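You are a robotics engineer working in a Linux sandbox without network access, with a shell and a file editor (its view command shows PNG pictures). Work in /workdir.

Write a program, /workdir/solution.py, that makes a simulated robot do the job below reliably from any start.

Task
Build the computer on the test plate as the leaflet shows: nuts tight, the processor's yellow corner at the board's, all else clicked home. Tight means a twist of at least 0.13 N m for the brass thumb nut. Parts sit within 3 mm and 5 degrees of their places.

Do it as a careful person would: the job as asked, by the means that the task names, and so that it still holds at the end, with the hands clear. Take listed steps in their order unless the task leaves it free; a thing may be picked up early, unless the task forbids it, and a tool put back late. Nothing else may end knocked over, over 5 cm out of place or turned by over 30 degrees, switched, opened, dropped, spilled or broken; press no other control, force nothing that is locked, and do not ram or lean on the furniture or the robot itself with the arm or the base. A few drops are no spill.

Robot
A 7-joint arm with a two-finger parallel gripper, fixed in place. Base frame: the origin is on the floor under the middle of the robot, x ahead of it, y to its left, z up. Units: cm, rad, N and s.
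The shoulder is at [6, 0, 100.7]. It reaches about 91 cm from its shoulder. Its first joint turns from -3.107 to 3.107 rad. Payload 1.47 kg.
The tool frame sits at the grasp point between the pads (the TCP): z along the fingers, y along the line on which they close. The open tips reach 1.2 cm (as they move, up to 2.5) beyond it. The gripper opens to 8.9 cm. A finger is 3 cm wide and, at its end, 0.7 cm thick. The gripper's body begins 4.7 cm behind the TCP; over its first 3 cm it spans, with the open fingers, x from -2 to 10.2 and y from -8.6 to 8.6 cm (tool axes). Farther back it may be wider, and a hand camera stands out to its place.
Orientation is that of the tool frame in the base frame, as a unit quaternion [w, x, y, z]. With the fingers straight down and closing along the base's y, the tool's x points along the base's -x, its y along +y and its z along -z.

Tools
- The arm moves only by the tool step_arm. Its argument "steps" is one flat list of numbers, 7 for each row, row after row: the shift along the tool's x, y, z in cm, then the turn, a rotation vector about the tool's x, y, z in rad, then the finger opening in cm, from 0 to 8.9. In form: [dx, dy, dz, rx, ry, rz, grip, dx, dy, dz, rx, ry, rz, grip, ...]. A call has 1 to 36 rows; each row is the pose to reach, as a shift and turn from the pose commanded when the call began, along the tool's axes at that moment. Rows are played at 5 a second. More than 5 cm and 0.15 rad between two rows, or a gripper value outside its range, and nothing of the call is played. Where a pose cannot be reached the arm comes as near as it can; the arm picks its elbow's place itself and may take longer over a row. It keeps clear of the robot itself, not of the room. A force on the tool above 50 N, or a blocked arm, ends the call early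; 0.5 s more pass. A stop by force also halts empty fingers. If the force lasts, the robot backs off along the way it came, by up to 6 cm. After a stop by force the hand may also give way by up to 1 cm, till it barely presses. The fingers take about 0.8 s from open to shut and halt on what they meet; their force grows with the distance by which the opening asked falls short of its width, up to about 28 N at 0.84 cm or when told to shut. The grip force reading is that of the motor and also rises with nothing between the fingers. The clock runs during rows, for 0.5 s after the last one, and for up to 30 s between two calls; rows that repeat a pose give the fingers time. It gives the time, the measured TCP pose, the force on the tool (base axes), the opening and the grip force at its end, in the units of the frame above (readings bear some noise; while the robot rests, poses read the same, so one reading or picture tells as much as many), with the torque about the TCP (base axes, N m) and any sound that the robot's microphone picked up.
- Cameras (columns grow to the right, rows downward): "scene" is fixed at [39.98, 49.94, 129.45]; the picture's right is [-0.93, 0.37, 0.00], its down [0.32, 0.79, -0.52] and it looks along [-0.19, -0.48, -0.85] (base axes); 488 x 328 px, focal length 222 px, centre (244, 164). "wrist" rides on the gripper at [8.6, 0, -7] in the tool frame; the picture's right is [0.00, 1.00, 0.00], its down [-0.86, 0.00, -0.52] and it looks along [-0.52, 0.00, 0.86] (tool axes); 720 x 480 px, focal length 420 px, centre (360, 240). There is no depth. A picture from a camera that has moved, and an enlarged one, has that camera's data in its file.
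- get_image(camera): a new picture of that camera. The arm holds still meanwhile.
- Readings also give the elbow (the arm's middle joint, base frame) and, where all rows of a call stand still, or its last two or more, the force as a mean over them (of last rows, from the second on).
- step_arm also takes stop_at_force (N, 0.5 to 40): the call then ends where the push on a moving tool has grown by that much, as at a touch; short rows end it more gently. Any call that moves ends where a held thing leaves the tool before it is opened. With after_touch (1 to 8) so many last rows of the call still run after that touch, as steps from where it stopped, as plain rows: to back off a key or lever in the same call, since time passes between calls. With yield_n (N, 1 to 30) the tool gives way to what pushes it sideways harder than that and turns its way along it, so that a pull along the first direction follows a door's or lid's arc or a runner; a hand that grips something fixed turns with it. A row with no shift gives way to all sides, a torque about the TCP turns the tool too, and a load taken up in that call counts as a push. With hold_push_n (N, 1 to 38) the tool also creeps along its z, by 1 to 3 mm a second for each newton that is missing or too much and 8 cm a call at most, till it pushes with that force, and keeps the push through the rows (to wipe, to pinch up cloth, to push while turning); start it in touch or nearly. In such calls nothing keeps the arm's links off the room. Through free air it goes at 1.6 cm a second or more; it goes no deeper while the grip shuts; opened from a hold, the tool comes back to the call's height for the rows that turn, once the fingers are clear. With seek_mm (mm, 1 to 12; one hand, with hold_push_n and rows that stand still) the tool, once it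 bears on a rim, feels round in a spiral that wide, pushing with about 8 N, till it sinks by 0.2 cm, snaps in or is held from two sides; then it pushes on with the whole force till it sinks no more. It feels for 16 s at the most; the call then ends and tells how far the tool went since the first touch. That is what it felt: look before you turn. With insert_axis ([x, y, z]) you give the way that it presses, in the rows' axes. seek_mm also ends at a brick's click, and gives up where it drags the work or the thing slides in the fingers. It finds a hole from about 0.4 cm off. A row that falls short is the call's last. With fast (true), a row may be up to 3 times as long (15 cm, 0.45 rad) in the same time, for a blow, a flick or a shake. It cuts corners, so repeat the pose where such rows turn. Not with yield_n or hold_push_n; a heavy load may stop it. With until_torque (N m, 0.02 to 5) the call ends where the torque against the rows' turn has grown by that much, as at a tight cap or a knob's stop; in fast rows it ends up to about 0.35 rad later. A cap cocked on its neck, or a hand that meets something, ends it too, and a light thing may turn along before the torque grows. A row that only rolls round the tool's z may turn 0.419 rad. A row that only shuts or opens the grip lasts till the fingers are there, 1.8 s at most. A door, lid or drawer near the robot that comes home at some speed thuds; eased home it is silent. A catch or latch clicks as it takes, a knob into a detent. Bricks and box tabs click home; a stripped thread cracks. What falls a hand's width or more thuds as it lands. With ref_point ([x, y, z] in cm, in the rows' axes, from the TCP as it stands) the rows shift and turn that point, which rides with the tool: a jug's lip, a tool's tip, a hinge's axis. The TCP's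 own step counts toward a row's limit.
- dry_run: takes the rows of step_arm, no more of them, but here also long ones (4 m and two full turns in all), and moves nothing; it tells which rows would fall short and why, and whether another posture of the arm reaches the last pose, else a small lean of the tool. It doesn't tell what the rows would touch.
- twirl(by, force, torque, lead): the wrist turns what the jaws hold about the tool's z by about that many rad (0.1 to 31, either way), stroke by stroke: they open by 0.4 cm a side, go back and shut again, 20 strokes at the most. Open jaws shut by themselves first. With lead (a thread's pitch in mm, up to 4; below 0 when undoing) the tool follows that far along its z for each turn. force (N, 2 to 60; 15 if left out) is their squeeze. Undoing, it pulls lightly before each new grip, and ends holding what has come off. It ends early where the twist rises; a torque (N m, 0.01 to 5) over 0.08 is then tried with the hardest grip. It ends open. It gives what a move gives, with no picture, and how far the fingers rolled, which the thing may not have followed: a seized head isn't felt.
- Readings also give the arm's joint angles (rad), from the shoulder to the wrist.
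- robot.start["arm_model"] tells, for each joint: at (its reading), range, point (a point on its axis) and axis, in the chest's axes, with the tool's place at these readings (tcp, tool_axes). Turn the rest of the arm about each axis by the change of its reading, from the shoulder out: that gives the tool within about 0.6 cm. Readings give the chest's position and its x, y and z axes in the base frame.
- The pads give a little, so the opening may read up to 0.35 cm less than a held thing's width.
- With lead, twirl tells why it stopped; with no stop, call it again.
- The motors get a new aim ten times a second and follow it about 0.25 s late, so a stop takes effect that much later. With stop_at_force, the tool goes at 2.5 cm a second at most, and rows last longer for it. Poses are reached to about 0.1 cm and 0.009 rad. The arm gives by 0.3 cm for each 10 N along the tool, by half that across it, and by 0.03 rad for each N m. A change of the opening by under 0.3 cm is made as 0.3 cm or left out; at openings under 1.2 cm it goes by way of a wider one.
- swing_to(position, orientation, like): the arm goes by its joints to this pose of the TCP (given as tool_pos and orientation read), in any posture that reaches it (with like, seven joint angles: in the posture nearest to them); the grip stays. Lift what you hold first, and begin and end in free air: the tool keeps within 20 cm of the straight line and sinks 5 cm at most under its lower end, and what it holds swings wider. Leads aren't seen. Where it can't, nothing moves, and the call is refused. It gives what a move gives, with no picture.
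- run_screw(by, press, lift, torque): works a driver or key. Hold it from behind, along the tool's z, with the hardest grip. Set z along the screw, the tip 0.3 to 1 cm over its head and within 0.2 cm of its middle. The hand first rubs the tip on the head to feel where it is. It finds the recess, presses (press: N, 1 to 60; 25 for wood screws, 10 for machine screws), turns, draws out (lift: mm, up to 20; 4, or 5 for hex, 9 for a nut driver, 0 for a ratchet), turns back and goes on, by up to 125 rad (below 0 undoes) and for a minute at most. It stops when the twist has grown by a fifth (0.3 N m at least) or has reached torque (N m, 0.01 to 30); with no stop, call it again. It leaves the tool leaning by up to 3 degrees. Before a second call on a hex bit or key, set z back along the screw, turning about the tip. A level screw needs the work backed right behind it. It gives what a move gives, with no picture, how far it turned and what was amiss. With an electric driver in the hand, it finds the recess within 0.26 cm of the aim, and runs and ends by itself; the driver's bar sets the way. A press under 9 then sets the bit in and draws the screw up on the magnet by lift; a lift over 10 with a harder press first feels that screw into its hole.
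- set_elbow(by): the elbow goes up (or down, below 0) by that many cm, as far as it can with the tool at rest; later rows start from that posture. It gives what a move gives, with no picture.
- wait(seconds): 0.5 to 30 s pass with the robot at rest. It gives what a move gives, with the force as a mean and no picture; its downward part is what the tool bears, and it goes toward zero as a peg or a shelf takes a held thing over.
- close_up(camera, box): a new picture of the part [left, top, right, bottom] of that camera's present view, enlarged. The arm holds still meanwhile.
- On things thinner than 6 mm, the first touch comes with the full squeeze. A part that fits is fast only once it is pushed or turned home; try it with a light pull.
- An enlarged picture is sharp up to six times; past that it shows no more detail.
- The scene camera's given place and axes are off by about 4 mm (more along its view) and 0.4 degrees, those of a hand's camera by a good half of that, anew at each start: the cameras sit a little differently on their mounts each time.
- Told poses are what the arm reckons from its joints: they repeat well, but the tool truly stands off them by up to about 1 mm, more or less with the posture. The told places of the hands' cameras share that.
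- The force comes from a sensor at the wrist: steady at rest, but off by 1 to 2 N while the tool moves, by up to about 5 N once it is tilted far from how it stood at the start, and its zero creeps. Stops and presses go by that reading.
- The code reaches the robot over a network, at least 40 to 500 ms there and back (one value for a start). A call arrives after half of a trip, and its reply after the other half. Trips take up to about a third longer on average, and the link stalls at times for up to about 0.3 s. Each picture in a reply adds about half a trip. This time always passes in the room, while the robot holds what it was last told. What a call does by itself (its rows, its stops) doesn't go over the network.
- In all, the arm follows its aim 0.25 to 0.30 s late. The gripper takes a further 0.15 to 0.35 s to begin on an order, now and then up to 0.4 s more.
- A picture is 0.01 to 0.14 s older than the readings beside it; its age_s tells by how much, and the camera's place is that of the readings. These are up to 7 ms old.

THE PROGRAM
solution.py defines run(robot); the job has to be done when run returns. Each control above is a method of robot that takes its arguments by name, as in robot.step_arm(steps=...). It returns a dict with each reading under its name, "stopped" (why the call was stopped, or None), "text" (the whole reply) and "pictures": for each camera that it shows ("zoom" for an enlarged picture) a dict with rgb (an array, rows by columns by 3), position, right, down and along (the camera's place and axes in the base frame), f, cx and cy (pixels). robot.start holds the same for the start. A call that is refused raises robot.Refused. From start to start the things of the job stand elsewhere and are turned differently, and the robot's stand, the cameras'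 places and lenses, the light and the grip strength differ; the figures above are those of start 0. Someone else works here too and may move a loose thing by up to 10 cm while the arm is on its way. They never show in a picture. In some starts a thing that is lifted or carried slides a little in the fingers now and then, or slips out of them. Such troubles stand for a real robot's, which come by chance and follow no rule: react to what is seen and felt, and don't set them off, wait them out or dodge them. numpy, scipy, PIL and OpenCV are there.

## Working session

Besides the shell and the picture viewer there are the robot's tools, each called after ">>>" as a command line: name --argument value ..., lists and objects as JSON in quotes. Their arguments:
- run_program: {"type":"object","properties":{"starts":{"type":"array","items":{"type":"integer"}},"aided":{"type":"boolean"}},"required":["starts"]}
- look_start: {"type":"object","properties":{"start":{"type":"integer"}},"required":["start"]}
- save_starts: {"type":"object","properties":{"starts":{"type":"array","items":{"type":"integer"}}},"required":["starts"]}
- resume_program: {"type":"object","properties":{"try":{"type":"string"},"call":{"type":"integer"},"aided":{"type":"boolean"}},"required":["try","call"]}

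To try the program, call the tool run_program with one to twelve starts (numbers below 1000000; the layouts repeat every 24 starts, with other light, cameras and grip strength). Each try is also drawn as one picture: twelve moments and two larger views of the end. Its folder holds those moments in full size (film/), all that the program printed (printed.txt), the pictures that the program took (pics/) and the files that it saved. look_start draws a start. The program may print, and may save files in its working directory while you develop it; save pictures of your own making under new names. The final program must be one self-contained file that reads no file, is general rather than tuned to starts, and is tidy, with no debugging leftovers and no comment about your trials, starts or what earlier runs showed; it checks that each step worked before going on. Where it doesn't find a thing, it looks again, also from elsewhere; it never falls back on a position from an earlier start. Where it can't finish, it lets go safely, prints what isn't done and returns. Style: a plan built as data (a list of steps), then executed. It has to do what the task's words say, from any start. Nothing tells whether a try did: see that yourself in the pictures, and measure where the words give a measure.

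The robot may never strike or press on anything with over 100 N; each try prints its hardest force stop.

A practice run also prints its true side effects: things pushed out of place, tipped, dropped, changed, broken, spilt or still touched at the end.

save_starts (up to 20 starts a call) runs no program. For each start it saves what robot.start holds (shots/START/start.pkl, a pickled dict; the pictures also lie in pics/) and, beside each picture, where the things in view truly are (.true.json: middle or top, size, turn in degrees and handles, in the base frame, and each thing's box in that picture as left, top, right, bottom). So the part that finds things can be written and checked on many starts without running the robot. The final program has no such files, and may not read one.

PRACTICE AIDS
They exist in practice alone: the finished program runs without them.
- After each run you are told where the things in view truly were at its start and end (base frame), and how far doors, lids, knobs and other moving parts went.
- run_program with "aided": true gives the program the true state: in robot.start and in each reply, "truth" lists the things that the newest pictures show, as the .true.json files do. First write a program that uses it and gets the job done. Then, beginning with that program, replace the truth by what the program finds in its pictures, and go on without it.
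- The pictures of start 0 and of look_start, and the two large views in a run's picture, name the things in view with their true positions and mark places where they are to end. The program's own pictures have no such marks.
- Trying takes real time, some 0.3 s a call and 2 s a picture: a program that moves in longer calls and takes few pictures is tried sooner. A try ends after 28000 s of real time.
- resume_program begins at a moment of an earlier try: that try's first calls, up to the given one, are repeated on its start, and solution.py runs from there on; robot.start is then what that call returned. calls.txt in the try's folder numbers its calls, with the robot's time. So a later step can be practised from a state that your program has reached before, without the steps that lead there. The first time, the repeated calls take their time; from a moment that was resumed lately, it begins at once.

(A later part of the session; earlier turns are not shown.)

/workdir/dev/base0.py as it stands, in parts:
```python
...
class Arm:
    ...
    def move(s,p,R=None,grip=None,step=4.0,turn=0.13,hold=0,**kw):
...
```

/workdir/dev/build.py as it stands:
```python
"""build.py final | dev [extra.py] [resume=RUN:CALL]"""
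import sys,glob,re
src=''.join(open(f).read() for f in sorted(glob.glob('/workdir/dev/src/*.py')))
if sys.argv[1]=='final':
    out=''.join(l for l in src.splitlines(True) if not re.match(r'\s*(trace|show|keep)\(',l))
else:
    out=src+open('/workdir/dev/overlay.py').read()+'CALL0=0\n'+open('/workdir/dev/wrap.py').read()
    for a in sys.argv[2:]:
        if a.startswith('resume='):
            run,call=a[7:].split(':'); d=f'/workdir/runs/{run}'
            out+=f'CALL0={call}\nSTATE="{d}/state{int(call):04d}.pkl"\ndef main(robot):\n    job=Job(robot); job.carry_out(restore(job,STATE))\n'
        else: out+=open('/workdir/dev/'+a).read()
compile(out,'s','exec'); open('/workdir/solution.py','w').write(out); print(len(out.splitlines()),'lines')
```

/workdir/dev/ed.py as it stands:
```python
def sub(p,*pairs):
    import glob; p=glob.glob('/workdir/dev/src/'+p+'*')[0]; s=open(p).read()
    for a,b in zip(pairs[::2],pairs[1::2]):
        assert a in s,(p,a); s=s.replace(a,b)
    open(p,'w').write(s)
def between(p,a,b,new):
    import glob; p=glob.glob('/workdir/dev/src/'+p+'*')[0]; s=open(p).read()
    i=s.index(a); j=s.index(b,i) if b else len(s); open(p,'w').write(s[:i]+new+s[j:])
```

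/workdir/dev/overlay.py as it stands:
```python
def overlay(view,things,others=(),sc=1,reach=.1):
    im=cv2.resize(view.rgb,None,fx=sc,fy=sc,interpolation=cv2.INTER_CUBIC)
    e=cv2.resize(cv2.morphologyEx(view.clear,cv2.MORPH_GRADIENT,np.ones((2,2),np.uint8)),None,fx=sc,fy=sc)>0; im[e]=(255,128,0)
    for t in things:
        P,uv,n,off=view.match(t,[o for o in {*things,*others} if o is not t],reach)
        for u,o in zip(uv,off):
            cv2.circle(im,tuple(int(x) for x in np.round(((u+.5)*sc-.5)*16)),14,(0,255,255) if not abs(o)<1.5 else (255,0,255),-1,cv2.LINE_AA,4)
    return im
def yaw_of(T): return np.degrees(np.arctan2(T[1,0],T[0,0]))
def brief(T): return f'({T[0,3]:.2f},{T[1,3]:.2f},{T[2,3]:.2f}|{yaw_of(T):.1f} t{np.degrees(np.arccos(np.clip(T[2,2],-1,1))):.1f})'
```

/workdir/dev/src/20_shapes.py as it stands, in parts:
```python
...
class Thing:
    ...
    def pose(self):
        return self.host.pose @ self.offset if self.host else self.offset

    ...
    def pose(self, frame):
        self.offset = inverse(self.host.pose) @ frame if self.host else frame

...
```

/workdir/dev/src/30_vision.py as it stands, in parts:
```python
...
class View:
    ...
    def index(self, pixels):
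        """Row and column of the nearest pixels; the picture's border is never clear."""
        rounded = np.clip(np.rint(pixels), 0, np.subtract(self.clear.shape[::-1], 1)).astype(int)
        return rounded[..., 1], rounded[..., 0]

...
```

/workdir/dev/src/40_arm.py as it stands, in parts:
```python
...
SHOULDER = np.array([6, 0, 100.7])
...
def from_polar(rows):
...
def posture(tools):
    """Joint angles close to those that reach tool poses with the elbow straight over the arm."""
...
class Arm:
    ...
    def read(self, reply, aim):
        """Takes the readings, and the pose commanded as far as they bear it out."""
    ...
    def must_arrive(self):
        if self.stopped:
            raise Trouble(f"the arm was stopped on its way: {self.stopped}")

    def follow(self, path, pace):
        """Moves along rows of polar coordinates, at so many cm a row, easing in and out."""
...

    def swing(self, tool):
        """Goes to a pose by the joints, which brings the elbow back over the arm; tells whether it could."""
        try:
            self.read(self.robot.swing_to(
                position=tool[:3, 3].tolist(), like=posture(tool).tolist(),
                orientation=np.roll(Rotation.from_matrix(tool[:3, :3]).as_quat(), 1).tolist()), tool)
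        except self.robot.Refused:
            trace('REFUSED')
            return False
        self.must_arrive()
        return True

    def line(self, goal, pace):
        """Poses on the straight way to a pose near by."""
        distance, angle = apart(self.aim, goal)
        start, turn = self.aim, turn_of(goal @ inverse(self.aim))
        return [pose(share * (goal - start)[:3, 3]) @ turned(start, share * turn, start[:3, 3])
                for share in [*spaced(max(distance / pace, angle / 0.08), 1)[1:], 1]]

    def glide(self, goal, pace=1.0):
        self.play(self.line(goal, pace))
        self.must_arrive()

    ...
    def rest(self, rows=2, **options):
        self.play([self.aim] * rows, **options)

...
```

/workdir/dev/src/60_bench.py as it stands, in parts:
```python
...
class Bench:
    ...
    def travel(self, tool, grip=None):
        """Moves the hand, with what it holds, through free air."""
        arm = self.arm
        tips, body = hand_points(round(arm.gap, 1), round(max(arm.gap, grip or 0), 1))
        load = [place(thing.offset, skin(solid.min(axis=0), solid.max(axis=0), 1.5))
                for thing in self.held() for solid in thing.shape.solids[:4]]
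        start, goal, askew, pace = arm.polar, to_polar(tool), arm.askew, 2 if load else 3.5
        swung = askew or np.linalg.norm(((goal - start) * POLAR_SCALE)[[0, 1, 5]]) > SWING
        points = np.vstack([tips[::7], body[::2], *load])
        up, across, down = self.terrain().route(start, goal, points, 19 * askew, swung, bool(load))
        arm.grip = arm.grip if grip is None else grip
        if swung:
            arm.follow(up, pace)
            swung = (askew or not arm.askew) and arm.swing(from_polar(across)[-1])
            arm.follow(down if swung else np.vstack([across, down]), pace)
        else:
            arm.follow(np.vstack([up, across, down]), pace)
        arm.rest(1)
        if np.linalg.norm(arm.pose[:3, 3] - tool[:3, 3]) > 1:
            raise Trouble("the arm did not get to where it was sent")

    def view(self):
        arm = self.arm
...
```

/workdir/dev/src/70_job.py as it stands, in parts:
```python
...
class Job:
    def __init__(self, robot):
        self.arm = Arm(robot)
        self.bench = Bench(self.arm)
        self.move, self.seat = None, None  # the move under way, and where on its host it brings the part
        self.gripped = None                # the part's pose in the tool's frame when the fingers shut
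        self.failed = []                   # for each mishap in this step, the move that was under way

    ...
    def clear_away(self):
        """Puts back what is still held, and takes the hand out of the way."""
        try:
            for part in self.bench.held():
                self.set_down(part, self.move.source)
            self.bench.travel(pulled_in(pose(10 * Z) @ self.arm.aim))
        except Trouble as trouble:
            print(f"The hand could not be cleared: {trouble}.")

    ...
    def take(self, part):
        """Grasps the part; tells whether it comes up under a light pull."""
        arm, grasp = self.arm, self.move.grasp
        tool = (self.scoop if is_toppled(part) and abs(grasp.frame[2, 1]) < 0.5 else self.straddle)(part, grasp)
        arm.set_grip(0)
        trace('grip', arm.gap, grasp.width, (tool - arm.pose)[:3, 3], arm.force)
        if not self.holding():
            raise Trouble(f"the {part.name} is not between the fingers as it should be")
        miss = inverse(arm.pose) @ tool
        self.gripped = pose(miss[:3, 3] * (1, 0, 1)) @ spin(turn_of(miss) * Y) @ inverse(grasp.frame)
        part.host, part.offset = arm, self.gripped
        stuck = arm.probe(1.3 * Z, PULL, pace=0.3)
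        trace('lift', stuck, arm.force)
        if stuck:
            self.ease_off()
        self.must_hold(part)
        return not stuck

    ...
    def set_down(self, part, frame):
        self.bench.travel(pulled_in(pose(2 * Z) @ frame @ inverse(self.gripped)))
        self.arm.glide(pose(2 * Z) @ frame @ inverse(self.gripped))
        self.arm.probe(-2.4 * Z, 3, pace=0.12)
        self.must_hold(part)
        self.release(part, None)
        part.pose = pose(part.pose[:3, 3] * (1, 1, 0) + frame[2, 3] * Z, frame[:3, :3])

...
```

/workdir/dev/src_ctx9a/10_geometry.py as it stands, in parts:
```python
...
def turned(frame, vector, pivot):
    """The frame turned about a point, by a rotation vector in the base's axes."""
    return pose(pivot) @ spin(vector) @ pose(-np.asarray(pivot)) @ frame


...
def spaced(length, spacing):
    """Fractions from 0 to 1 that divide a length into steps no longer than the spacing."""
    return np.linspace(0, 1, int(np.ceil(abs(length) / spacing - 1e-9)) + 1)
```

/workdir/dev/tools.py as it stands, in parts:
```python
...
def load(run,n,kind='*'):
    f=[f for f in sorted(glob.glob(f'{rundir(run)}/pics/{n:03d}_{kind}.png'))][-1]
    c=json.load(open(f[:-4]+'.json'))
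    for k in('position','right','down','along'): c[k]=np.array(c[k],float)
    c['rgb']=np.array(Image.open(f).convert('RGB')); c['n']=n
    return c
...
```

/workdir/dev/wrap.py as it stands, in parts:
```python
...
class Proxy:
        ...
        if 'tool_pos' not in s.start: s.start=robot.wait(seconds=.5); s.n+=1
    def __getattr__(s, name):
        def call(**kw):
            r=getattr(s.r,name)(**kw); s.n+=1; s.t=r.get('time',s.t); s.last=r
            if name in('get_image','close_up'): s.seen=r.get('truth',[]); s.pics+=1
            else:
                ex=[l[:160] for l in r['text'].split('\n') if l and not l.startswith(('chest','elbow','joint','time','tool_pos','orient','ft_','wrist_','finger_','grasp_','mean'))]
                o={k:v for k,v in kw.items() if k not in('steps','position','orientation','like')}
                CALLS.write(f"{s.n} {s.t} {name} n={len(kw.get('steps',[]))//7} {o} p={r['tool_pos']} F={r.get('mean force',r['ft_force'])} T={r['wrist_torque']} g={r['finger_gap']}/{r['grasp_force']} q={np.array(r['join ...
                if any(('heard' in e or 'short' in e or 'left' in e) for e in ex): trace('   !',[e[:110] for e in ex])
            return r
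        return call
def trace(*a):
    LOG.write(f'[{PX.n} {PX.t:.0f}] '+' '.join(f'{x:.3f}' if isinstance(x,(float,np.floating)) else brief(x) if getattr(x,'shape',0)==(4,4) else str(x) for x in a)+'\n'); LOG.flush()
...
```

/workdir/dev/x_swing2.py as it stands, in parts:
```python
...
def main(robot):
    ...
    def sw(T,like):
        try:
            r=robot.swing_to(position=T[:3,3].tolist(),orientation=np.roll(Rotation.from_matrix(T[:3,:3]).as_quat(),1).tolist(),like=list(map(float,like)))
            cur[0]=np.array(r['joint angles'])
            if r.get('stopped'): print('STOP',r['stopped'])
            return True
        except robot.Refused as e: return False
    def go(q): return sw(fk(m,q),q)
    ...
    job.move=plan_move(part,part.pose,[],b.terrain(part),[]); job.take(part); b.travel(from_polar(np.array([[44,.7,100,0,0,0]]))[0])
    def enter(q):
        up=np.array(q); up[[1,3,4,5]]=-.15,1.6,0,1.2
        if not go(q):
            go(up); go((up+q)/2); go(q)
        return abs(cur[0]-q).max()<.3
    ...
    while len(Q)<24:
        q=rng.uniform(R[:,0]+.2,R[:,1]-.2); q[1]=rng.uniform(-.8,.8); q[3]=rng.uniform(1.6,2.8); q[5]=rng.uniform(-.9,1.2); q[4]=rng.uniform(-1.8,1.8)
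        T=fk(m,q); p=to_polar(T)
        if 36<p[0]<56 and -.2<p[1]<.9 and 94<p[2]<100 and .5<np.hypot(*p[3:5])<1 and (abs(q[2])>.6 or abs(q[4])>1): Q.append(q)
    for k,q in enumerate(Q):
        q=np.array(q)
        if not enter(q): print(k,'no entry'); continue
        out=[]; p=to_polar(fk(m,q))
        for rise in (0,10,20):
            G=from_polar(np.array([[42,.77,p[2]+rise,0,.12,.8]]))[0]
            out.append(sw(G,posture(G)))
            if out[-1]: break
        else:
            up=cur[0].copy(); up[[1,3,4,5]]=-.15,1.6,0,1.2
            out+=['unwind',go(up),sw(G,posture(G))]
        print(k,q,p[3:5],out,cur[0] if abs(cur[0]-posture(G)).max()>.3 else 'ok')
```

>>> run_program --starts '[15]' --aided true

```text
start 15: the program ran to its end; ended at 329 s after 159 calls; force stops 0; side effects: mb memory0 is still touched; picture: runs/046_start15/film.png
truly, at the start (base frame, cm): test plate middle [54.6, 40.3, 75.5], turned -90.0 degrees; motherboard middle [53.4, 71.6, 78.1], turned -111.0 degrees; processor middle [48.0, 6.4, 76.0], turned -92.0 degrees; brass thumb nut middle [39.6, 36.0, 75.0], turned -151.0 degrees; coin cell middle [54.0, 6.2, 76.0], turned -92.0 degrees; heat sink middle [32.8, 18.8, 75.5], turned -64.0 degrees; processor fan middle [35.1, 5.4, 74.7], turned -78.0 degrees; red memory module middle [47.7, 17.4, 76.4], turned -92.0 degrees; red memory module middle [51.7, 17.3, 76.4], turned -92.0 degrees; yellow power module middle [75.4, 25.8, 74.6], turned -21.0 degrees; purple licence dongle middle [59.7, 6.0, 76.9], turned -92.0 degrees; blue graphics card middle [59.6, 17.0, 77.7], turned 178.0 degrees; parts holder middle [53.8, 14.0, 75.3], turned -92.0 degrees; sensor pack middle [50.5, -4.7,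 75.1], turned -88.0 degrees; fuse pack middle [43.8, -4.7, 74.9], turned -94.0 degrees; bulb pack middle [57.2, -4.7, 75.0], turned -92.0 degrees
truly, at the end (base frame, cm): test plate middle [54.6, 40.3, 75.5], turned -90.0 degrees; motherboard middle [53.4, 71.6, 78.1], turned -111.0 degrees; processor middle [48.0, 6.4, 76.0], turned -92.0 degrees; brass thumb nut middle [33.1, 30.2, 75.0], turned -127.0 degrees; coin cell middle [54.0, 6.2, 76.0], turned -92.0 degrees; heat sink middle [32.8, 18.8, 75.5], turned -64.0 degrees; processor fan middle [35.1, 5.4, 74.7], turned -78.0 degrees; red memory module middle [36.0, 29.1, 114.9], turned -90.0 degrees; red memory module middle [51.7, 17.3, 76.4], turned -92.0 degrees; yellow power module middle [75.4, 25.8, 74.6], turned -21.0 degrees; purple licence dongle middle [59.7, 6.0, 76.9], turned -92.0 degrees; blue graphics card middle [59.6, 17.0, 77.7], turned 178.0 degrees
truly, parts that move: spares box inner wall turns from 90 (shut) to 0 (open) degrees: 0 at the start, 0 to 0 on the way, 0 at the end; spares box right side turns from 90 (shut) to 0 (open) degrees: 0 at the start, 0 to 0 on the way, 0 at the end; spares box right front ear turns from 90 (shut) to 0 (open) degrees: -0 at the start, -0 to -0 on the way, -0 at the end; spares box front wall turns from 90 (shut) to 0 (open) degrees: -0 at the start, -0 to -0 on the way, -0 at the end; spares box wall top turns from 90 (shut) to 0 (open) degrees: -0 at the start, -0 to -0 on the way, -0 at the end; spares box left front ear turns from 90 (shut) to 0 (open) degrees: -0 at the start, -0 to -0 on the way, -0 at the end
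0 no entry
1 [ 1.55 -0.24 -0.64  2.79  0.72 -0.38 -1.59] [ 0.01 -0.83] [False, False, False, 'unwind', True, True] ok
2 no entry
3 [-1.48  0.32  2.26  2.56  0.98  0.03 -0.25] [ 0.29 -0.75] [True] ok
4 [-1.43  0.62  1.78  2.57 -0.21  0.09  0.14] [ 0.44 -0.7 ] [True] ok
5 [ 2.49  0.41 -1.81  2.31  1.69  0.57  0.57] [ 0.26 -0.86] [True] ok
6 [ 2.02 -0.19 -1.31  2.56  0.81 -0.48  1.62] [-0.04 -0.95] [True] ok
7 [-1.99  0.15  2.25  2.61 -0.77 -0.33  0.73] [ 0.15 -0.91] [True] ok
8 no entry
9 [ 2.62  0.38 -2.76  2.57  1.21  0.35  1.77] [ 0.24 -0.75] [False, False, False, 'unwind', True, False] [ 2.35 -0.17 -2.48  1.59 -0.04  1.21  1.76]
10 no entry
11 [ 1.27 -0.74 -0.91  2.57 -0.26  0.75 -0.86] [ 0.37 -0.35] [True] ok
12 no entry
13 [-0.41 -0.29  1.27  2.55  0.69 -0.19  2.52] [-0.2  -0.88] [False, True] ok
14 [-0.94  0.26  1.64  2.34  1.06  0.01 -0.79] [ 0.29 -0.8 ] [True] ok
15 [ 1.2  -0.37 -1.37  2.31 -0.01  0.35 -0.26] [ 0.31 -0.57] [True] ok
16 [ 1.06 -0.6  -0.4   2.74 -1.1   0.71 -0.9 ] [-0.33 -0.57] [True] ok
17 no entry
18 no entry
19 [ 2.57 -0.13 -2.1   2.12 -0.85  0.74  1.77] [-0.38 -0.42] [True] ok
20 [-0.72 -0.09  1.33  2.61  0.7  -0.46 -2.05] [-0.18 -0.96] [True] ok
21 [-0.6  -0.02  1.05  2.28  1.31  0.59  1.77] [ 0.51 -0.69] [True] ok
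22 [ 1.7  -0.64 -1.4   2.64  0.76 -0.67 -0.37] [ 0.12 -0.98] [False, False, True] ok
23 [-0.67 -0.13  0.91  2.65 -0.58 -0.49  1.87] [ 0.06 -0.98] [False, False, False, 'unwind', True, True] [ 0.44 -0.02  0.32  1.44  0.    1.84 -0.81]
end 328.5
```

```bash
cd /workdir/dev; python3 - <<'E'
s=open('x_swing2.py').read()
i=s.index("    def enter(q)"); j=s.index("    Q=[[")
s=s[:i]+'''    def staged(goal):
        start=cur[0].copy(); out=''
        for sh in spaced(abs(goal-start).max(),.6)[1:]: out+='+' if go(start+sh*(goal-start)) else '-'
        return out
    def enter(q):
        up=np.array(q); up[[1,3,4,5]]=-.15,1.6,0,1.2
        if not go(q):
            staged(up); staged(q)
        return abs(cur[0]-q).max()<.3
    cur[0]=np.array(job.arm.joints)
'''+s[j:]
i=s.index("        for rise in (0,10,20)"); j=s.index("        print(k,q,p[3:5]")
s=s[:i]+'''        G=from_polar(np.array([[42,.77,p[2],0,.12,.8]]))[0]
        out.append(sw(G,posture(G)))
        if not out[-1]:
            up=cur[0].copy(); up[[1,3,4,5]]=-.15,1.6,0,1.2
            out+=['unwind',staged(up),staged(posture(G)),sw(G,posture(G))]
'''+s[j:]
open('x_swing2.py','w').write(s)
E
python3 build.py dev x_swing2.py
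```

```text
1971 lines
```

>>> run_program --starts '[15]' --aided true

```text
start 15: the program ran to its end; ended at 460 s after 261 calls; force stops 0; side effects: mb memory0 is still touched; picture: runs/047_start15/film.png
truly, at the start (base frame, cm): test plate middle [54.6, 40.3, 75.5], turned -90.0 degrees; motherboard middle [53.4, 71.6, 78.1], turned -111.0 degrees; processor middle [48.0, 6.4, 76.0], turned -92.0 degrees; brass thumb nut middle [39.6, 36.0, 75.0], turned -151.0 degrees; coin cell middle [54.0, 6.2, 76.0], turned -92.0 degrees; heat sink middle [32.8, 18.8, 75.5], turned -64.0 degrees; processor fan middle [35.1, 5.4, 74.7], turned -78.0 degrees; red memory module middle [47.7, 17.4, 76.4], turned -92.0 degrees; red memory module middle [51.7, 17.3, 76.4], turned -92.0 degrees; yellow power module middle [75.4, 25.8, 74.6], turned -21.0 degrees; purple licence dongle middle [59.7, 6.0, 76.9], turned -92.0 degrees; blue graphics card middle [59.6, 17.0, 77.7], turned 178.0 degrees; parts holder middle [53.8, 14.0, 75.3], turned -92.0 degrees; sensor pack middle [50.5, -4.7, 75.1], turned -88.0 degrees; fuse pack middle [43.8, -4.7, 74.9], turned -94.0 degrees; bulb pack middle [57.2, -4.7, 75.0], turned -92.0 degrees
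truly, at the end (base frame, cm): test plate middle [54.6, 40.3, 75.5], turned -90.0 degrees; motherboard middle [53.4, 71.6, 78.1], turned -111.0 degrees; processor middle [48.0, 6.4, 76.0], turned -92.0 degrees; brass thumb nut middle [39.6, 36.0, 75.0], turned -151.0 degrees; brass thumb nut middle [33.1, 30.2, 75.0], turned -127.0 degrees; coin cell middle [54.0, 6.2, 76.0], turned -92.0 degrees; heat sink middle [32.8, 18.8, 75.5], turned -64.0 degrees; processor fan middle [35.1, 5.4, 74.7], turned -78.0 degrees; red memory module middle [36.0, 29.1, 94.9], turned -90.0 degrees; red memory module middle [51.7, 17.3, 76.4], turned -92.0 degrees; yellow power module middle [75.4, 25.8, 74.6], turned -21.0 degrees; purple licence dongle middle [59.7, 6.0, 76.9], turned -92.0 degrees; blue graphics card middle [59.6, 17.0, 77.7], turned 178.0 degrees; parts holder middle [53.8, 14.0, 75.3], turned -92.0 degrees; relay middle [37.1, -4.9, 75.1], turned -87.0 degrees; fuse pack middle [43.8, -4.7, 74.9], turned -94.0 degrees
truly, parts that move: spares box inner wall turns from 90 (shut) to 0 (open) degrees: 0 at the start, 0 to 0 on the way, 0 at the end; spares box right side turns from 90 (shut) to 0 (open) degrees: 0 at the start, 0 to 0 on the way, 0 at the end; spares box right front ear turns from 90 (shut) to 0 (open) degrees: -0 at the start, -0 to -0 on the way, -0 at the end; spares box front wall turns from 90 (shut) to 0 (open) degrees: -0 at the start, -0 to -0 on the way, -0 at the end; spares box wall top turns from 90 (shut) to 0 (open) degrees: -0 at the start, -0 to -0 on the way, -0 at the end; spares box left front ear turns from 90 (shut) to 0 (open) degrees: -0 at the start, -0 to -0 on the way, -0 at the end
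0 [-1.25  0.59  2.4   2.68  1.53 -0.65  0.68] [-0.   -0.86] [False, 'unwind', '++++', '++++', True] ok
1 [ 1.55 -0.24 -0.64  2.79  0.72 -0.38 -1.59] [ 0.01 -0.83] [False, 'unwind', '+++', '++', True] ok
2 no entry
3 [-1.48  0.32  2.26  2.56  0.98  0.03 -0.25] [ 0.29 -0.75] [True] ok
4 [-1.43  0.62  1.78  2.57 -0.21  0.09  0.14] [ 0.44 -0.7 ] [False, 'unwind', '++', '++++', True] ok
5 [ 2.49  0.41 -1.81  2.31  1.69  0.57  0.57] [ 0.26 -0.86] [False, 'unwind', '+++', '+++', True] ok
6 [ 2.02 -0.19 -1.31  2.56  0.81 -0.48  1.62] [-0.04 -0.95] [True] ok
7 [-1.99  0.15  2.25  2.61 -0.77 -0.33  0.73] [ 0.15 -0.91] [True] ok
8 no entry
9 [ 2.62  0.38 -2.76  2.57  1.21  0.35  1.77] [ 0.24 -0.75] [False, 'unwind', '+++', '+++++', True] ok
10 [-1.51  0.21  1.87  2.56 -0.94 -0.25  1.58] [ 0.18 -0.86] [True] ok
11 [ 1.27 -0.74 -0.91  2.57 -0.26  0.75 -0.86] [ 0.37 -0.35] [True] ok
12 [ 2.01 -0.02 -1.21  2.31  1.35  0.16 -1.99] [ 0.24 -0.78] [True] ok
13 [-0.41 -0.29  1.27  2.55  0.69 -0.19  2.52] [-0.2  -0.88] [False, 'unwind', '+++', '++++++', True] ok
14 [-0.94  0.26  1.64  2.34  1.06  0.01 -0.79] [ 0.29 -0.8 ] [True] ok
15 [ 1.2  -0.37 -1.37  2.31 -0.01  0.35 -0.26] [ 0.31 -0.57] [True] ok
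16 [ 1.06 -0.6  -0.4   2.74 -1.1   0.71 -0.9 ] [-0.33 -0.57] [True] ok
17 [-1.71  0.28  2.01  2.49  0.97  0.15 -2.05] [ 0.37 -0.69] [False, 'unwind', '++', '+++++', True] ok
18 no entry
19 [ 2.57 -0.13 -2.1   2.12 -0.85  0.74  1.77] [-0.38 -0.42] [True] ok
20 [-0.72 -0.09  1.33  2.61  0.7  -0.46 -2.05] [-0.18 -0.96] [True] ok
21 [-0.6  -0.02  1.05  2.28  1.31  0.59  1.77] [ 0.51 -0.69] [True] ok
22 [ 1.7  -0.64 -1.4   2.64  0.76 -0.67 -0.37] [ 0.12 -0.98] [False, 'unwind', '++++', '+++', True] ok
23 [-0.67 -0.13  0.91  2.65 -0.58 -0.49  1.87] [ 0.06 -0.98] [False, 'unwind', '+++', '+++++', True] ok
end 460.0
```

```bash
cd /workdir/dev; python3 - <<'E'
import pickle,glob
print({(tuple(s['chest position'])) for s in (pickle.load(open(f,'rb')) for f in glob.glob('/workdir/shots/*/start.pkl'))})
from ed import *
between('40','    def swing(self, tool):','    def line(','''    def tool_at(self, joints):
        model, frame = self.robot.start["arm_model"], pose(SHOULDER * Z)
        for angle, reading, axis, point in zip(joints, model["at"], model["axis"], model["point"]):
            frame = frame @ turned(np.eye(4), np.multiply(axis, angle - reading), point)
        return frame @ pose(model["tcp"], np.transpose(model["tool_axes"]))

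    def swing(self, tool, joints):
        """Goes to a pose by the joints, in the posture nearest to these; tells whether it could."""
        try:
            self.read(self.robot.swing_to(
                position=tool[:3, 3].tolist(), like=joints.tolist(),
                orientation=np.roll(Rotation.from_matrix(tool[:3, :3]).as_quat(), 1).tolist()), tool)
        except self.robot.Refused:
            trace('REFUSED')
            return False
        self.must_arrive()
        return True

    def unwind(self, tool):
        """Brings the elbow back over the arm on the way to a pose; if need be in stages, with the forearm raised."""
        if self.swing(tool, posture(tool)):
            return
        raised = np.array(self.joints)
        raised[[1, 3, 4, 5]] = -0.15, 1.6, 0, 1.2
        for goal in (raised, posture(tool)):
            start = np.array(self.joints)
            for joints in start + spaced(abs(goal - start).max(), 0.6)[1:, None] * (goal - start):
                self.swing(self.tool_at(joints), joints)
        self.glide(tool)

''')
between('60','        if swung:\n            arm.follow(up, pace)','        arm.rest(1)','''        if swung:
            arm.follow(up, pace)
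            beyond = from_polar(across)[-1]
            if askew:
                arm.unwind(beyond)
            elif arm.askew or not arm.swing(beyond, posture(beyond)):
                down = np.vstack([across, down])
            arm.follow(down, pace)
        else:
            arm.follow(np.vstack([up, across, down]), pace)
''')
sub('70','''        self.gripped = None                # the part's pose in the tool's frame when the fingers shut
''','''        self.origin = self.gripped = None  # the part's pose when the fingers shut, and that in the tool's frame
''','self.set_down(part, self.move.source)','self.set_down(part, self.origin)',
'''        part.host, part.offset = arm, self.gripped
''','''        part.host, part.offset = arm, self.gripped
        self.origin = part.pose
''')
s=open('wrap.py').read()
s=s.replace("    def __getattr__(s, name):","        if 'arm_model' not in s.start: s.start['arm_model']=pickle.load(open('/workdir/shots/0/start.pkl','rb'))['arm_model']\n    def __getattr__(s, name):")
open('wrap.py','w').write(s)
E
cat src/20_shapes.py
```

```text
{(-0.0, 0.01, 100.69), (-0.01, -0.0, 100.7), (-0.01, 0.0, 100.69), (-0.01, 0.01, 100.73), (-0.0, -0.0, 100.68), (0.01, -0.0, 100.69), (-0.0, -0.01, 100.7), (-0.0, 0.0, 100.71), (0.01, -0.01, 100.71), (-0.01, 0.02, 100.71), (-0.0, -0.02, 100.71), (0.02, 0.0, 100.69), (0.01, 0.01, 100.7), (0.01, 0.01, 100.69), (-0.01, 0.01, 100.69), (0.0, 0.01, 100.68), (-0.02, 0.0, 100.7), (-0.01, -0.0, 100.68), (0.0, 0.0, 100.7), (0.0, 0.01, 100.72), (-0.01, -0.01, 100.7), (-0.01, 0.0, 100.71), (-0.02, -0.01, 100.72), (-0.02, -0.01, 100.71), (0.01, -0.01, 100.69), (0.0, -0.01, 100.71), (-0.02, 0.01, 100.7)}

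# ------------------------------------------------------------------ models of the things

# A cue says how the inside of an outline differs from the outside, as weights of the
# channels of a view: lightness, redness, greenness, yellowness and lack of colour.
LIGHT, RED, GREEN, YELLOW, GREY = np.eye(5)
DARK, PURPLE, BLUE = -LIGHT, -GREEN, -YELLOW
NOT_BLUE, NOT_GREEN, NOT_RED = YELLOW, -GREEN, -RED

# The patch of colour by which a thing is first noticed, and how strong that colour is at least.
Mark = namedtuple("Mark", "cue centre width area least", defaults=[-np.inf])
# A block of a part that the fingers may pinch across one axis, where along it, from which sides,
# and by how much the opening may then read less than the block's width.
Hold = namedtuple("Hold", "axis low high shifts cost sides slack", defaults=[(0,), 0.0, (Z,), 0.4])


class Shape:
    """Edge points for the camera, and solids for the hand to keep clear of."""

    def __init__(self, spacing, mark, holds=(), symmetry=1, rests=(Z,), feel=None):
        self.spacing, self.mark, self.holds = spacing, mark, holds
        self.underside = mark     # its mark when it lies upside down
        self.symmetry = symmetry  # how many turns about z leave it the same
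        self.rests = rests        # its directions that can point up when it lies still, the usual one first
        self.feel = feel          # a point on its top that a fingertip can touch or press
        self.edges = np.zeros((0, 21))
        self.solids = []  # the corners of its blocks and drums
        self.cores = []   # the limits of blocks just inside those

    def edge(self, start, end, face_a, face_b, inward, cue, rounding=0.0, count=None):
        """An edge is seen as an outline where just one of its two faces is in view."""
        count = count or max(2, round(np.linalg.norm(end - start) / self.spacing))
        rows = [np.r_[start + (end - start) * share, unit(end - start), face_a, face_b, inward, cue, rounding]
                for share in 0.1 + 0.8 * (np.arange(count) + 0.5) / count]
        self.edges = np.vstack([self.edges, rows])

    def face(self, cue, points, normal=Z, count=None):
        points = np.array(points, float)
        for start, end in zip(points, np.roll(points, -1, axis=0)):
            inward = unit(np.cross(normal, end - start))
            inward *= np.sign(inward @ (points.mean(axis=0) - start))
            self.edge(start, end, normal, np.zeros(3), inward, cue, count=count)

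    def patch(self, cue, x, y, z, length, width, normal=Z):
        signs = [(-1, -1), (1, -1), (1, 1), (-1, 1)]
        self.face(cue, [(x + i * length / 2, y + j * width / 2, z) for i, j in signs], normal)

    def disc(self, cue, x, y, z, radius, count=12, normal=Z):
        ring = np.arange(count) * 2 * np.pi / count
        outer = radius / np.cos(np.pi / count)
        self.face(cue, [(x + outer * np.cos(a), y + outer * np.sin(a), z) for a in ring], normal, count=1)

    def box(self, cue, x, y, z, length, width, rounding=0.0):
        """A block around (x, y) between the two heights z; without a cue it is only solid."""
        limits = np.array([(x - length / 2, y - width / 2, z[0]), (x + length / 2, y + width / 2, z[1])])
        self.solids.append(corners(*limits))
        self.cores.append(limits + [[0.03 + rounding], [-0.03 - rounding]])
        if cue is None:
            return
        for along, i, j in product(range(3), (0, 1), (0, 1)):
            first, second = (along + 1) % 3, (along + 2) % 3
            start, end = limits.copy()
            start[first] = end[first] = limits[i, first]
            start[second] = end[second] = limits[j, second]
            face_a, face_b = np.eye(3)[first] * (2 * i - 1), np.eye(3)[second] * (2 * j - 1)
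            self.edge(start, end, face_a, face_b, -face_a - face_b, cue, rounding)

    def drum(self, cue, x, y, z, radius, count=16):
        half = np.pi / count
        ring = [np.array([np.cos(a), np.sin(a), 0]) for a in np.arange(2 * count + 1) * half]
        self.solids.append(np.array([(x, y, height) + radius * out for out in ring[::2] for height in z]))
        self.cores.append(np.array([(x - 0.69 * radius, y - 0.69 * radius, z[0] + 0.03),
                                    (x + 0.69 * radius, y + 0.69 * radius, z[1] - 0.03)]))
        if cue is None:
            return
        for before, out, after in zip(ring[::2], ring[1::2], ring[2::2]):
            foot, head = [(x, y, height) + radius * out for height in z]
            self.edge(foot, head, before, after, -out, cue)
            for rim, cap in ((foot, -Z), (head, Z)):
                along = 0.01 * np.cross(Z, out)
                self.edge(rim - along, rim + along, out, cap, -out - cap, cue, count=1)

    def include(self, other, frame):
        edges = other.edges.copy()
        edges[:, :15] = (edges[:, :15].reshape(-1, 5, 3) @ frame[:3, :3].T).reshape(-1, 15)
        edges[:, :3] += frame[:3, 3]
        self.edges = np.vstack([self.edges, edges])
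        self.cores += [np.sort(place(frame, core), axis=0) for core in other.cores]

    @property
    def outline(self):
        return np.vstack(self.solids)

    @property
    def hulls(self):
        return [(solid.min(axis=0), solid.max(axis=0)) for solid in self.solids]

    @property
    def radius(self):
        return np.linalg.norm(self.outline - self.mark.centre, axis=1).max()

    def variants(self, frame):
        """All poses that look the same as this one."""
        return [frame @ at(yaw=2 * np.pi * k / self.symmetry) for k in range(self.symmetry)]

    def resting(self, up):
        """The pose in which it lies on z = 0 with this direction of its own pointing up."""
        turn = spin(unit(np.cross(up, Z) + 1e-6 * X) * np.arccos(up @ Z))
        return at(z=-place(turn, self.outline)[:, 2].min()) @ turn


STUDS = [(9.5, 8.5), (-9.5, 8.5), (9.5, -8.5), (-9.5, -8.5)]
PLATE_TOP, STUD_TOP, BOARD_LEVEL, HOLDER_TOP, REST_LEVEL = 0.8, 3.0, 2.16, 0.8, 2.66
ROUND = 24


def plate_shape():
    shape = Shape(1.2, Mark(YELLOW, (0, 9.4, PLATE_TOP), 1.6, 19, 0.45), feel=(0, 0, PLATE_TOP))
    shape.box(NOT_BLUE, 0, 0, (0, PLATE_TOP), 23, 21, rounding=0.1)
    for _ in range(3):
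        shape.patch(YELLOW, 0, 9.4, PLATE_TOP, 12, 1.6)
    for x, y in STUDS:
        shape.drum(YELLOW, x, y, (PLATE_TOP, 2.0), 0.42, count=8)
        shape.drum(YELLOW, x, y, (2.0, STUD_TOP - 0.1), 0.2, count=8)
    return shape


def board_shape():
    """Its origin lies in the middle of its upper face."""
    holds = [Hold(1, (-2, -7.19, 0.04), (2, -3.91, 0.62))]
    shape = Shape(0.9, Mark(GREEN, (0, 0, 0), 16, 330), holds)
    shape.box(GREEN, 0, 0, (-0.16, 0), 21, 19)
    for x, y in STUDS:
        shape.disc(LIGHT, x, y, 0, 0.56, count=16)
    capacitors = ([(x, 6.3) for x in range(-2, 4)] + [(-5, 3.4 + 0.9 * k) for k in range(4)]
                  + [(-9.2, -2 + 1.2 * k) for k in range(4)])
    for x, y in capacitors:
        shape.drum(None, x, y, (0, 0.57), 0.3)
        shape.disc(LIGHT, x, y, 0.57, 0.29, count=6)
    shape.box(None, 0.5, 2, (0, 0.5), 4.4, 4.4)
    shape.patch(NOT_GREEN, 0.5, 2, 0.48, 4.4, 4.4)
    shape.face(RED, [(-2.5, -1, 0), (-1.25, -1, 0), (-2.5, 0.25, 0)])
    for y in (-4.3, -6.8):
        shape.box(BLUE, 0, y, (0, 0.62), 14, 0.78, rounding=0.08)
        for x in (-7.17, 7.17):
            shape.box(None, x, y, (0, 1.17), 0.41, 0.67)
            shape.patch(LIGHT, x, y, 1.17, 0.41, 0.67)
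    shape.box(NOT_GREEN, -7.2, 1.2, (0, 0.72), 0.67, 8.94, rounding=0.08)
    shape.box(BLUE, -4.4, -1.7, (0, 1.56), 2.2, 2.2)
    shape.drum(NOT_GREEN, 6, -1.3, (0, 0.52), 1.19)
    for x in (-3.05, 4.05):
        shape.drum(NOT_GREEN, x, 2, (0, 0.77), 0.39, count=8)
        shape.drum(None, x, 2, (0.77, 1.74), 0.16)
    for x, width, top in [(-3.1, 1.7, 2.67), (-1, 1.7, 2.97), (1.1, 1.7, 2.67), (3.1, 1.4, 1.57)]:
        shape.box(None, x, 8.3, (0, top), width, 2.4)
        shape.patch(LIGHT, x, 8.3, top, width, 2.4)
    shape.box(NOT_GREEN + LIGHT, 9.2, 1.5, (0, 1.1), 1.3, 5.4, rounding=0.05)
    shape.box(None, 6.2, 4.8, (0, 1.26), 1.53, 0.79)
    shape.patch(LIGHT, 6.2, 4.8, 1.26, 1.53, 0.79)
    return shape


def nut_shape():
    holds = [Hold(1, (-0.3, -0.93, 0.75), (0.3, 0.93, 2.08)),
             Hold(1, (-0.83, -0.93, 1.18), (0.83, 0.93, 2.08), shifts=(0, -0.55, 0.55), sides=(X,)),
             Hold(1, (-0.3, -0.93, 1.18), (0.3, 0.93, 2.0), sides=(-Z,)),
             Hold(1, (-0.3, -0.93, 1.18), (0.3, 0.93, 2.0), shifts=(-0.9, 0.9), cost=3, sides=(Z, -Z)),
             Hold(1, (-0.3, -0.63, 0), (0.3, 0.63, 1.1), shifts=(0, -0.9, 0.9), cost=3, sides=(-Z,))]
    shape = Shape(0.3, Mark(YELLOW, (0, 0, 1.6), 1.8, 3.2, 0.25), holds, symmetry=ROUND, rests=(Z, X, -Z))
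    shape.drum(NOT_BLUE, 0, 0, (0, 1.18), 0.63)
    shape.drum(NOT_BLUE, 0, 0, (1.18, 2.08), 0.91)
    shape.disc(RED + YELLOW + LIGHT / 2, 0, 0, 2.08, 0.9, count=24)
    shape.disc(DARK, 0, 0, 0, 0.19, count=24, normal=-Z)
    return shape


def processor_shape():
    holds = ([Hold(axis, (-1.63, -1.63, 0.15), (1.63, 1.63, 0.43)) for axis in (0, 1)]
             + [Hold(axis, (-1.88, -1.88, 0), (1.88, 1.88, 0.43), sides=(-Z,)) for axis in (0, 1)])
    shape = Shape(0.35, Mark(LIGHT, (0, 0, 0.43), 3.2, 10.5), holds, rests=(Z, -Z), feel=(0, 0, 0.43))
    shape.underside = Mark(GREEN + LIGHT / 2, (0, 0, 0), 3.7, 14)
    shape.box(GREEN, 0, 0, (0, 0.15), 3.75, 3.75)
    shape.box(None, 0, 0, (0.15, 0.43), 3.25, 3.25)
    shape.patch(LIGHT, 0, 0, 0.41, 3.25, 3.25)
    shape.face(YELLOW, [(-1.55, -1.55, 0.43), (-0.65, -1.55, 0.43), (-1.55, -0.65, 0.43)], count=7)
    return shape


def cell_shape():
    holds = [Hold(1, (-0.3, -1, 0), (0.3, 1, 0.32), sides=(Z, -Z))]
    shape = Shape(0.3, Mark(LIGHT, (0, 0, 0.16), 2, 3.1), holds, symmetry=ROUND, rests=(Z, -Z), feel=(0, 0, 0.32))
    shape.drum(None, 0, 0, (0, 0.32), 1.0)
    shape.disc(LIGHT, 0, 0, 0.31, 0.99, count=36)
    shape.disc(LIGHT, 0, 0, 0.01, 0.99, count=36, normal=-Z)
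    return shape


def print_shape(cue, sizes, symmetry):
    shape = Shape(max(sizes[0]) / 7, Mark(cue, (0, 0, 0), 0, 0), symmetry=symmetry)
    shape.box(None, 0, 0, (-0.1, -0.01), 0.65, 0.65)
    for length, width in sizes:
        shape.patch(cue, 0, 0, 0, length, width)
    return shape


def sink_shape():
    holds = [Hold(axis, (-2.8, -2.8, 1.4), (2.8, 2.8, 3.0), cost=cost) for axis, cost in ((1, 0), (0, 1))]
    shape = Shape(0.45, Mark(NOT_BLUE, (0, 0, 2.6), 5.6, 38), holds, symmetry=2, feel=(0, 0, 3))
    shape.box(None, 0, 0, (0, 2.55), 5.2, 5.2)
    shape.box(GREY + DARK / 2, 0, 0, (2.55, 3.0), 5.6, 5.6, rounding=0.05)
    for y in (-2.55, 2.55):
        shape.edge(np.array([-2.5, y, 3]), np.array([2.5, y, 3]), Z, 0 * Z, -Y * np.sign(y), LIGHT)
    for x in (-3.5, 3.5):
        shape.box(GREY + DARK / 2, x, 0, (0, 0.39), 1.6, 1.4, rounding=0.03)
    return shape


def fan_shape():
    holds = [Hold(1, (-2.5, -2.5, 0.5), (2.5, 2.5, 1.5))]
    shape = Shape(0.5, Mark(LIGHT, (0, 0, 1.4), 1.7, 2.3), holds, symmetry=4, feel=(0, 0, 1.5))
    shape.box(GREY + DARK / 2, 0, 0, (0, 1.5), 5, 5, rounding=0.05)
    shape.disc(LIGHT, 0, 0, 1.49, 0.84, count=30)
    return shape


def memory_shape():
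    holds = [Hold(1, (-1.5, -0.3, 1.6), (1.5, 0.3, 3.2), shifts=(0, -2, 2)),
             Hold(1, (-1.5, -0.3, 2.25), (1.5, 0.3, 3.2), cost=3),
             Hold(2, (-1.5, -0.3, 0), (1.5, 0.3, 3.2), shifts=(0, -2, 2, -4, 4), sides=(Y, -Y), slack=1)]
    shape = Shape(0.6, Mark(RED, (0, 0, 2.4), 1.0, 16, 0.2), holds, rests=(Z, Y, -Y), feel=(0, 0, 3.2))
    shape.box(None, 0, 0, (0, 3.1), 13.3, 0.13)
    shape.box(RED, 0, 0, (0.75, 3.2), 12.7, 0.6, rounding=0.05)
    shape.face(NOT_RED, [(-5.6, -0.3, 1.3), (-0.7, -0.3, 1.3), (-0.7, -0.3, 2.6), (-5.6, -0.3, 2.6)], -Y)
    for x in (-6.35, 6.35):
        shape.edge(np.array([x, -0.25, 3.18]), np.array([x, 0.25, 3.18]), Z, 0 * X, -X * np.sign(x), RED, count=4)
    return shape


def dongle_shape():
    holds = [Hold(axis, (-0.85, -0.45, 2.5), (0.85, 0.45, 4.2), cost=cost, sides=(Z, X, Y))
             for axis, cost in ((1, 0), (0, 0.5))]
    shape = Shape(0.2, Mark(PURPLE, (0, 0, 2.9), 1.4, 3.2), holds, rests=(Z, X, Y), feel=(0, 0, 4.2))
    shape.box(PURPLE, 0, 0, (1.2, 4.2), 1.7, 0.9, rounding=0.2)
    shape.spacing = 0.6
    shape.box(GREY + LIGHT, 0, 0, (0, 1.2), 1.2, 0.45)
    return shape


def module_shape():
    holds = [Hold(0, (-0.59, -1.5, 1.9), (0.59, 1.5, 3.6)),
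             Hold(1, (-0.59, -2.3, 2.2), (0.59, 2.3, 3.6), shifts=(0, -0.4, 0.4), cost=0.5, sides=(X, Z)),
             Hold(1, (-0.6, -2.62, 0.92), (0.6, 2.62, 1.59), cost=1, sides=(X, Z, -Z)),
             Hold(2, (-0.46, -1.5, 0), (0.46, 1.5, 3.6), cost=1, sides=(X,))]
    shape = Shape(0.35, Mark(YELLOW, (0, 0, 2.6), 2, 9.5, 0.45), holds, symmetry=2, rests=(X, Z, -Z), feel=(0, 0, 3.6))
    shape.box(LIGHT, 0, 0, (0, 0.92), 0.93, 5.0, rounding=0.03)
    shape.box(LIGHT, 0, 0, (0.92, 1.59), 1.2, 5.24, rounding=0.05)
    shape.box(YELLOW, 0, 0, (1.59, 3.6), 1.18, 4.6, rounding=0.05)
    for x in (-0.59, 0.59):
        shape.edge(np.array([x, -2.3, 1.6]), np.array([x, 2.3, 1.6]), X * np.sign(x), 0 * X, Z, YELLOW)
    return shape


def card_shape():
    """Its circuit board lies in the plane x = 0, with its own heat sink on the +x side."""
    holds = [Hold(0, (-0.08, -1.4, 3.7), (0.92, 1.4, 5.4), shifts=(0, -1.4, 1.4)),
             Hold(2, (0.1, -1.4, 1.9), (0.92, 1.4, 5.4), shifts=(0, -1.4, 1.4), sides=(X,)),
             Hold(2, (-0.08, -1.4, 0), (0.8, 1.4, 5.8), shifts=(0, -2, 2), sides=(-X,))]
    shape = Shape(0.5, Mark(BLUE, (0, 0, 3.3), 5, 40), holds, rests=(Z, X, -X), feel=(0, 0, 5.8))
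    shape.box(None, 0, 0, (0, 0.65), 0.16, 8.3)
    shape.box(BLUE, 0, 0, (0.65, 5.8), 0.16, 10)
    shape.box(DARK, 0.5, 0, (1.9, 5.4), 0.84, 6)
    shape.box(None, 0.41, 4.4, (1.9, 5.5), 0.67, 1.2)
    shape.face(LIGHT, [(0.08, 3.8, 5.5), (0.75, 3.8, 5.5), (0.75, 5, 5.5), (0.08, 5, 5.5)], count=4)
    return shape


PLATE, BOARD, NUT = plate_shape(), board_shape(), nut_shape()
PROCESSOR, CELL, SINK, FAN = processor_shape(), cell_shape(), sink_shape(), fan_shape()
MEMORY, DONGLE, MODULE, CARD = memory_shape(), dongle_shape(), module_shape(), card_shape()

# Parts whose two faces differ only by a print: the print, where it is, how far it may be turned,
# the contrast that it has at least, and the part's axis about which the faces change places.
PRINTS = {
    CELL: (print_shape(DARK, [(0.65, 0.09), (0.09, 0.65)], 4), at(z=0.32), np.pi, 0.17, X),
    MEMORY: (print_shape(NOT_RED, [(4.9, 1.3)], 2), at(-3.15, -0.3, 1.95) @ spin(X * np.pi / 2), 0, 0.4, Z),
}

# The pockets of the parts holder, whose origin is in the middle of its upper face.
POCKETS = {
    "processor": (PROCESSOR, at(7.8, -5.5, 1)),
    "coin cell": (CELL, at(7.8, 0.5, 1)),
    "first memory module": (MEMORY, at(-3.2, -6.2)),
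    "second memory module": (MEMORY, at(-3.2, -2.2)),
    "dongle": (DONGLE, at(7.8, 6.2)),
    "graphics card": (CARD, at(-3.2, 6.2, 0, -np.pi / 2)),
}


def holder_shape(stocked):
    shape = Shape(0.8, Mark(RED, (-3.2, -2.2, 2.4), 1.0, 16, 0.2))
    shape.box(NOT_BLUE, 0, 0, (-HOLDER_TOP, 0), 22, 17, rounding=0.05)
    for y, post in ((-6.2, 6.77), (-2.2, 6.77), (6.2, 5.16)):
        shape.box(None, -3.2, y, (0, 0.62), 2 * post, 0.7)
        for x in (-post, post):
            shape.box(None, x - 3.2, y, (0, 1.75), 0.65, 0.75)
    shape.box(None, -3.2, 1.8, (0, 0.5), 5.6, 1.55)
    shape.box(None, 7.8, 6.2, (0, 0.7), 1.8, 1.05)
    shape.box(None, 7.8, -5.5, (0, 1), 2.4, 2.4)
    shape.drum(None, 7.8, 0.5, (0, 1), 0.6)
    for part, frame in POCKETS.values() if stocked else ():
        shape.include(part, frame)
    return shape


HOLDER, STOCKED_HOLDER = holder_shape(False), holder_shape(True)


class Thing:
    """A thing of the job. It moves along with its host: the thing it sits on, or the arm."""

    def __init__(self, name, shape, frame, host=None):
        self.name, self.shape, self.host = name, shape, host
        self.pose = frame

    @property
    def pose(self):
        return self.host.pose @ self.offset if self.host else self.offset

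    @pose.setter
    def pose(self, frame):
        self.offset = inverse(self.host.pose) @ frame if self.host else frame

    @property
    def centre(self):
        return place(self.pose, self.shape.mark.centre)

    def put_on(self, host):
        frame, self.host = self.pose, host
        self.pose = frame
```

```bash
cd /workdir/dev; cat > xa.py <<'E'
COUNT=1
UPSET={'graphics card':((-1,0,.9),(.5,1.5,2.5))}
E
python3 build.py dev resume=037_start15:812 x_upset.py xa.py
```

```text
1981 lines
```

>>> resume_program --try "037_start15" --call 812 --aided true

```text
start 15: the program ran to its end; ended at 1818 s after 168 calls; force stops 0; side effects: none; picture: runs/048_start15/film.png
truly, at the start (base frame, cm): test plate middle [54.6, 40.3, 75.5], turned -90.0 degrees; motherboard middle [53.4, 71.6, 78.1], turned -111.0 degrees; processor middle [48.0, 6.4, 76.0], turned -92.0 degrees; brass thumb nut middle [39.6, 36.0, 75.0], turned -151.0 degrees; coin cell middle [54.0, 6.2, 76.0], turned -92.0 degrees; heat sink middle [32.8, 18.8, 75.5], turned -64.0 degrees; processor fan middle [35.1, 5.4, 74.7], turned -78.0 degrees; red memory module middle [47.7, 17.4, 76.4], turned -92.0 degrees; red memory module middle [51.7, 17.3, 76.4], turned -92.0 degrees; yellow power module middle [75.4, 25.8, 74.6], turned -21.0 degrees; purple licence dongle middle [59.7, 6.0, 76.9], turned -92.0 degrees; blue graphics card middle [59.6, 17.0, 77.7], turned 178.0 degrees; parts holder middle [53.8, 14.0, 75.3], turned -92.0 degrees; sensor pack middle [50.5, -4.7, 75.1], turned -88.0 degrees; fuse pack middle [43.8, -4.7, 74.9], turned -94.0 degrees; bulb pack middle [57.2, -4.7, 75.0], turned -92.0 degrees
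truly, at the end (base frame, cm): test plate middle [54.6, 40.2, 75.5], turned -90.0 degrees; motherboard middle [54.5, 40.2, 77.6], turned -90.0 degrees; brass thumb nut middle [63.0, 49.8, 77.2], turned -87.0 degrees; brass thumb nut middle [63.2, 30.8, 77.2], turned -23.0 degrees; coin cell middle [53.2, 34.2, 76.8], turned -88.0 degrees; heat sink middle [56.5, 39.7, 78.5], turned -90.0 degrees; processor fan middle [56.5, 39.7, 80.5], turned -90.0 degrees; red memory module middle [47.7, 40.1, 78.0], turned -90.0 degrees; red memory module middle [51.4, 40.3, 77.7], turned -89.0 degrees; yellow power module middle [56.1, 31.0, 78.2], turned -89.0 degrees; purple licence dongle middle [59.4, 34.0, 78.7], turned -89.0 degrees; blue graphics card middle [55.7, 47.0, 79.3], turned -90.0 degrees; leaflet middle [80.9, 53.4, 87.3], turned -82.0 degrees; board rest middle [53.4, 71.6, 75.2], turned -111.0 degrees; parts holder middle [53.8, 14.0, 75.3], turned -92.0 degrees
truly, parts that move: spares box inner wall turns from 90 (shut) to 0 (open) degrees: 0 at the start, 0 to 0 on the way, 0 at the end
graphics card [([36.1, 35.9, 74.5], 90)]
end 1817.6
```

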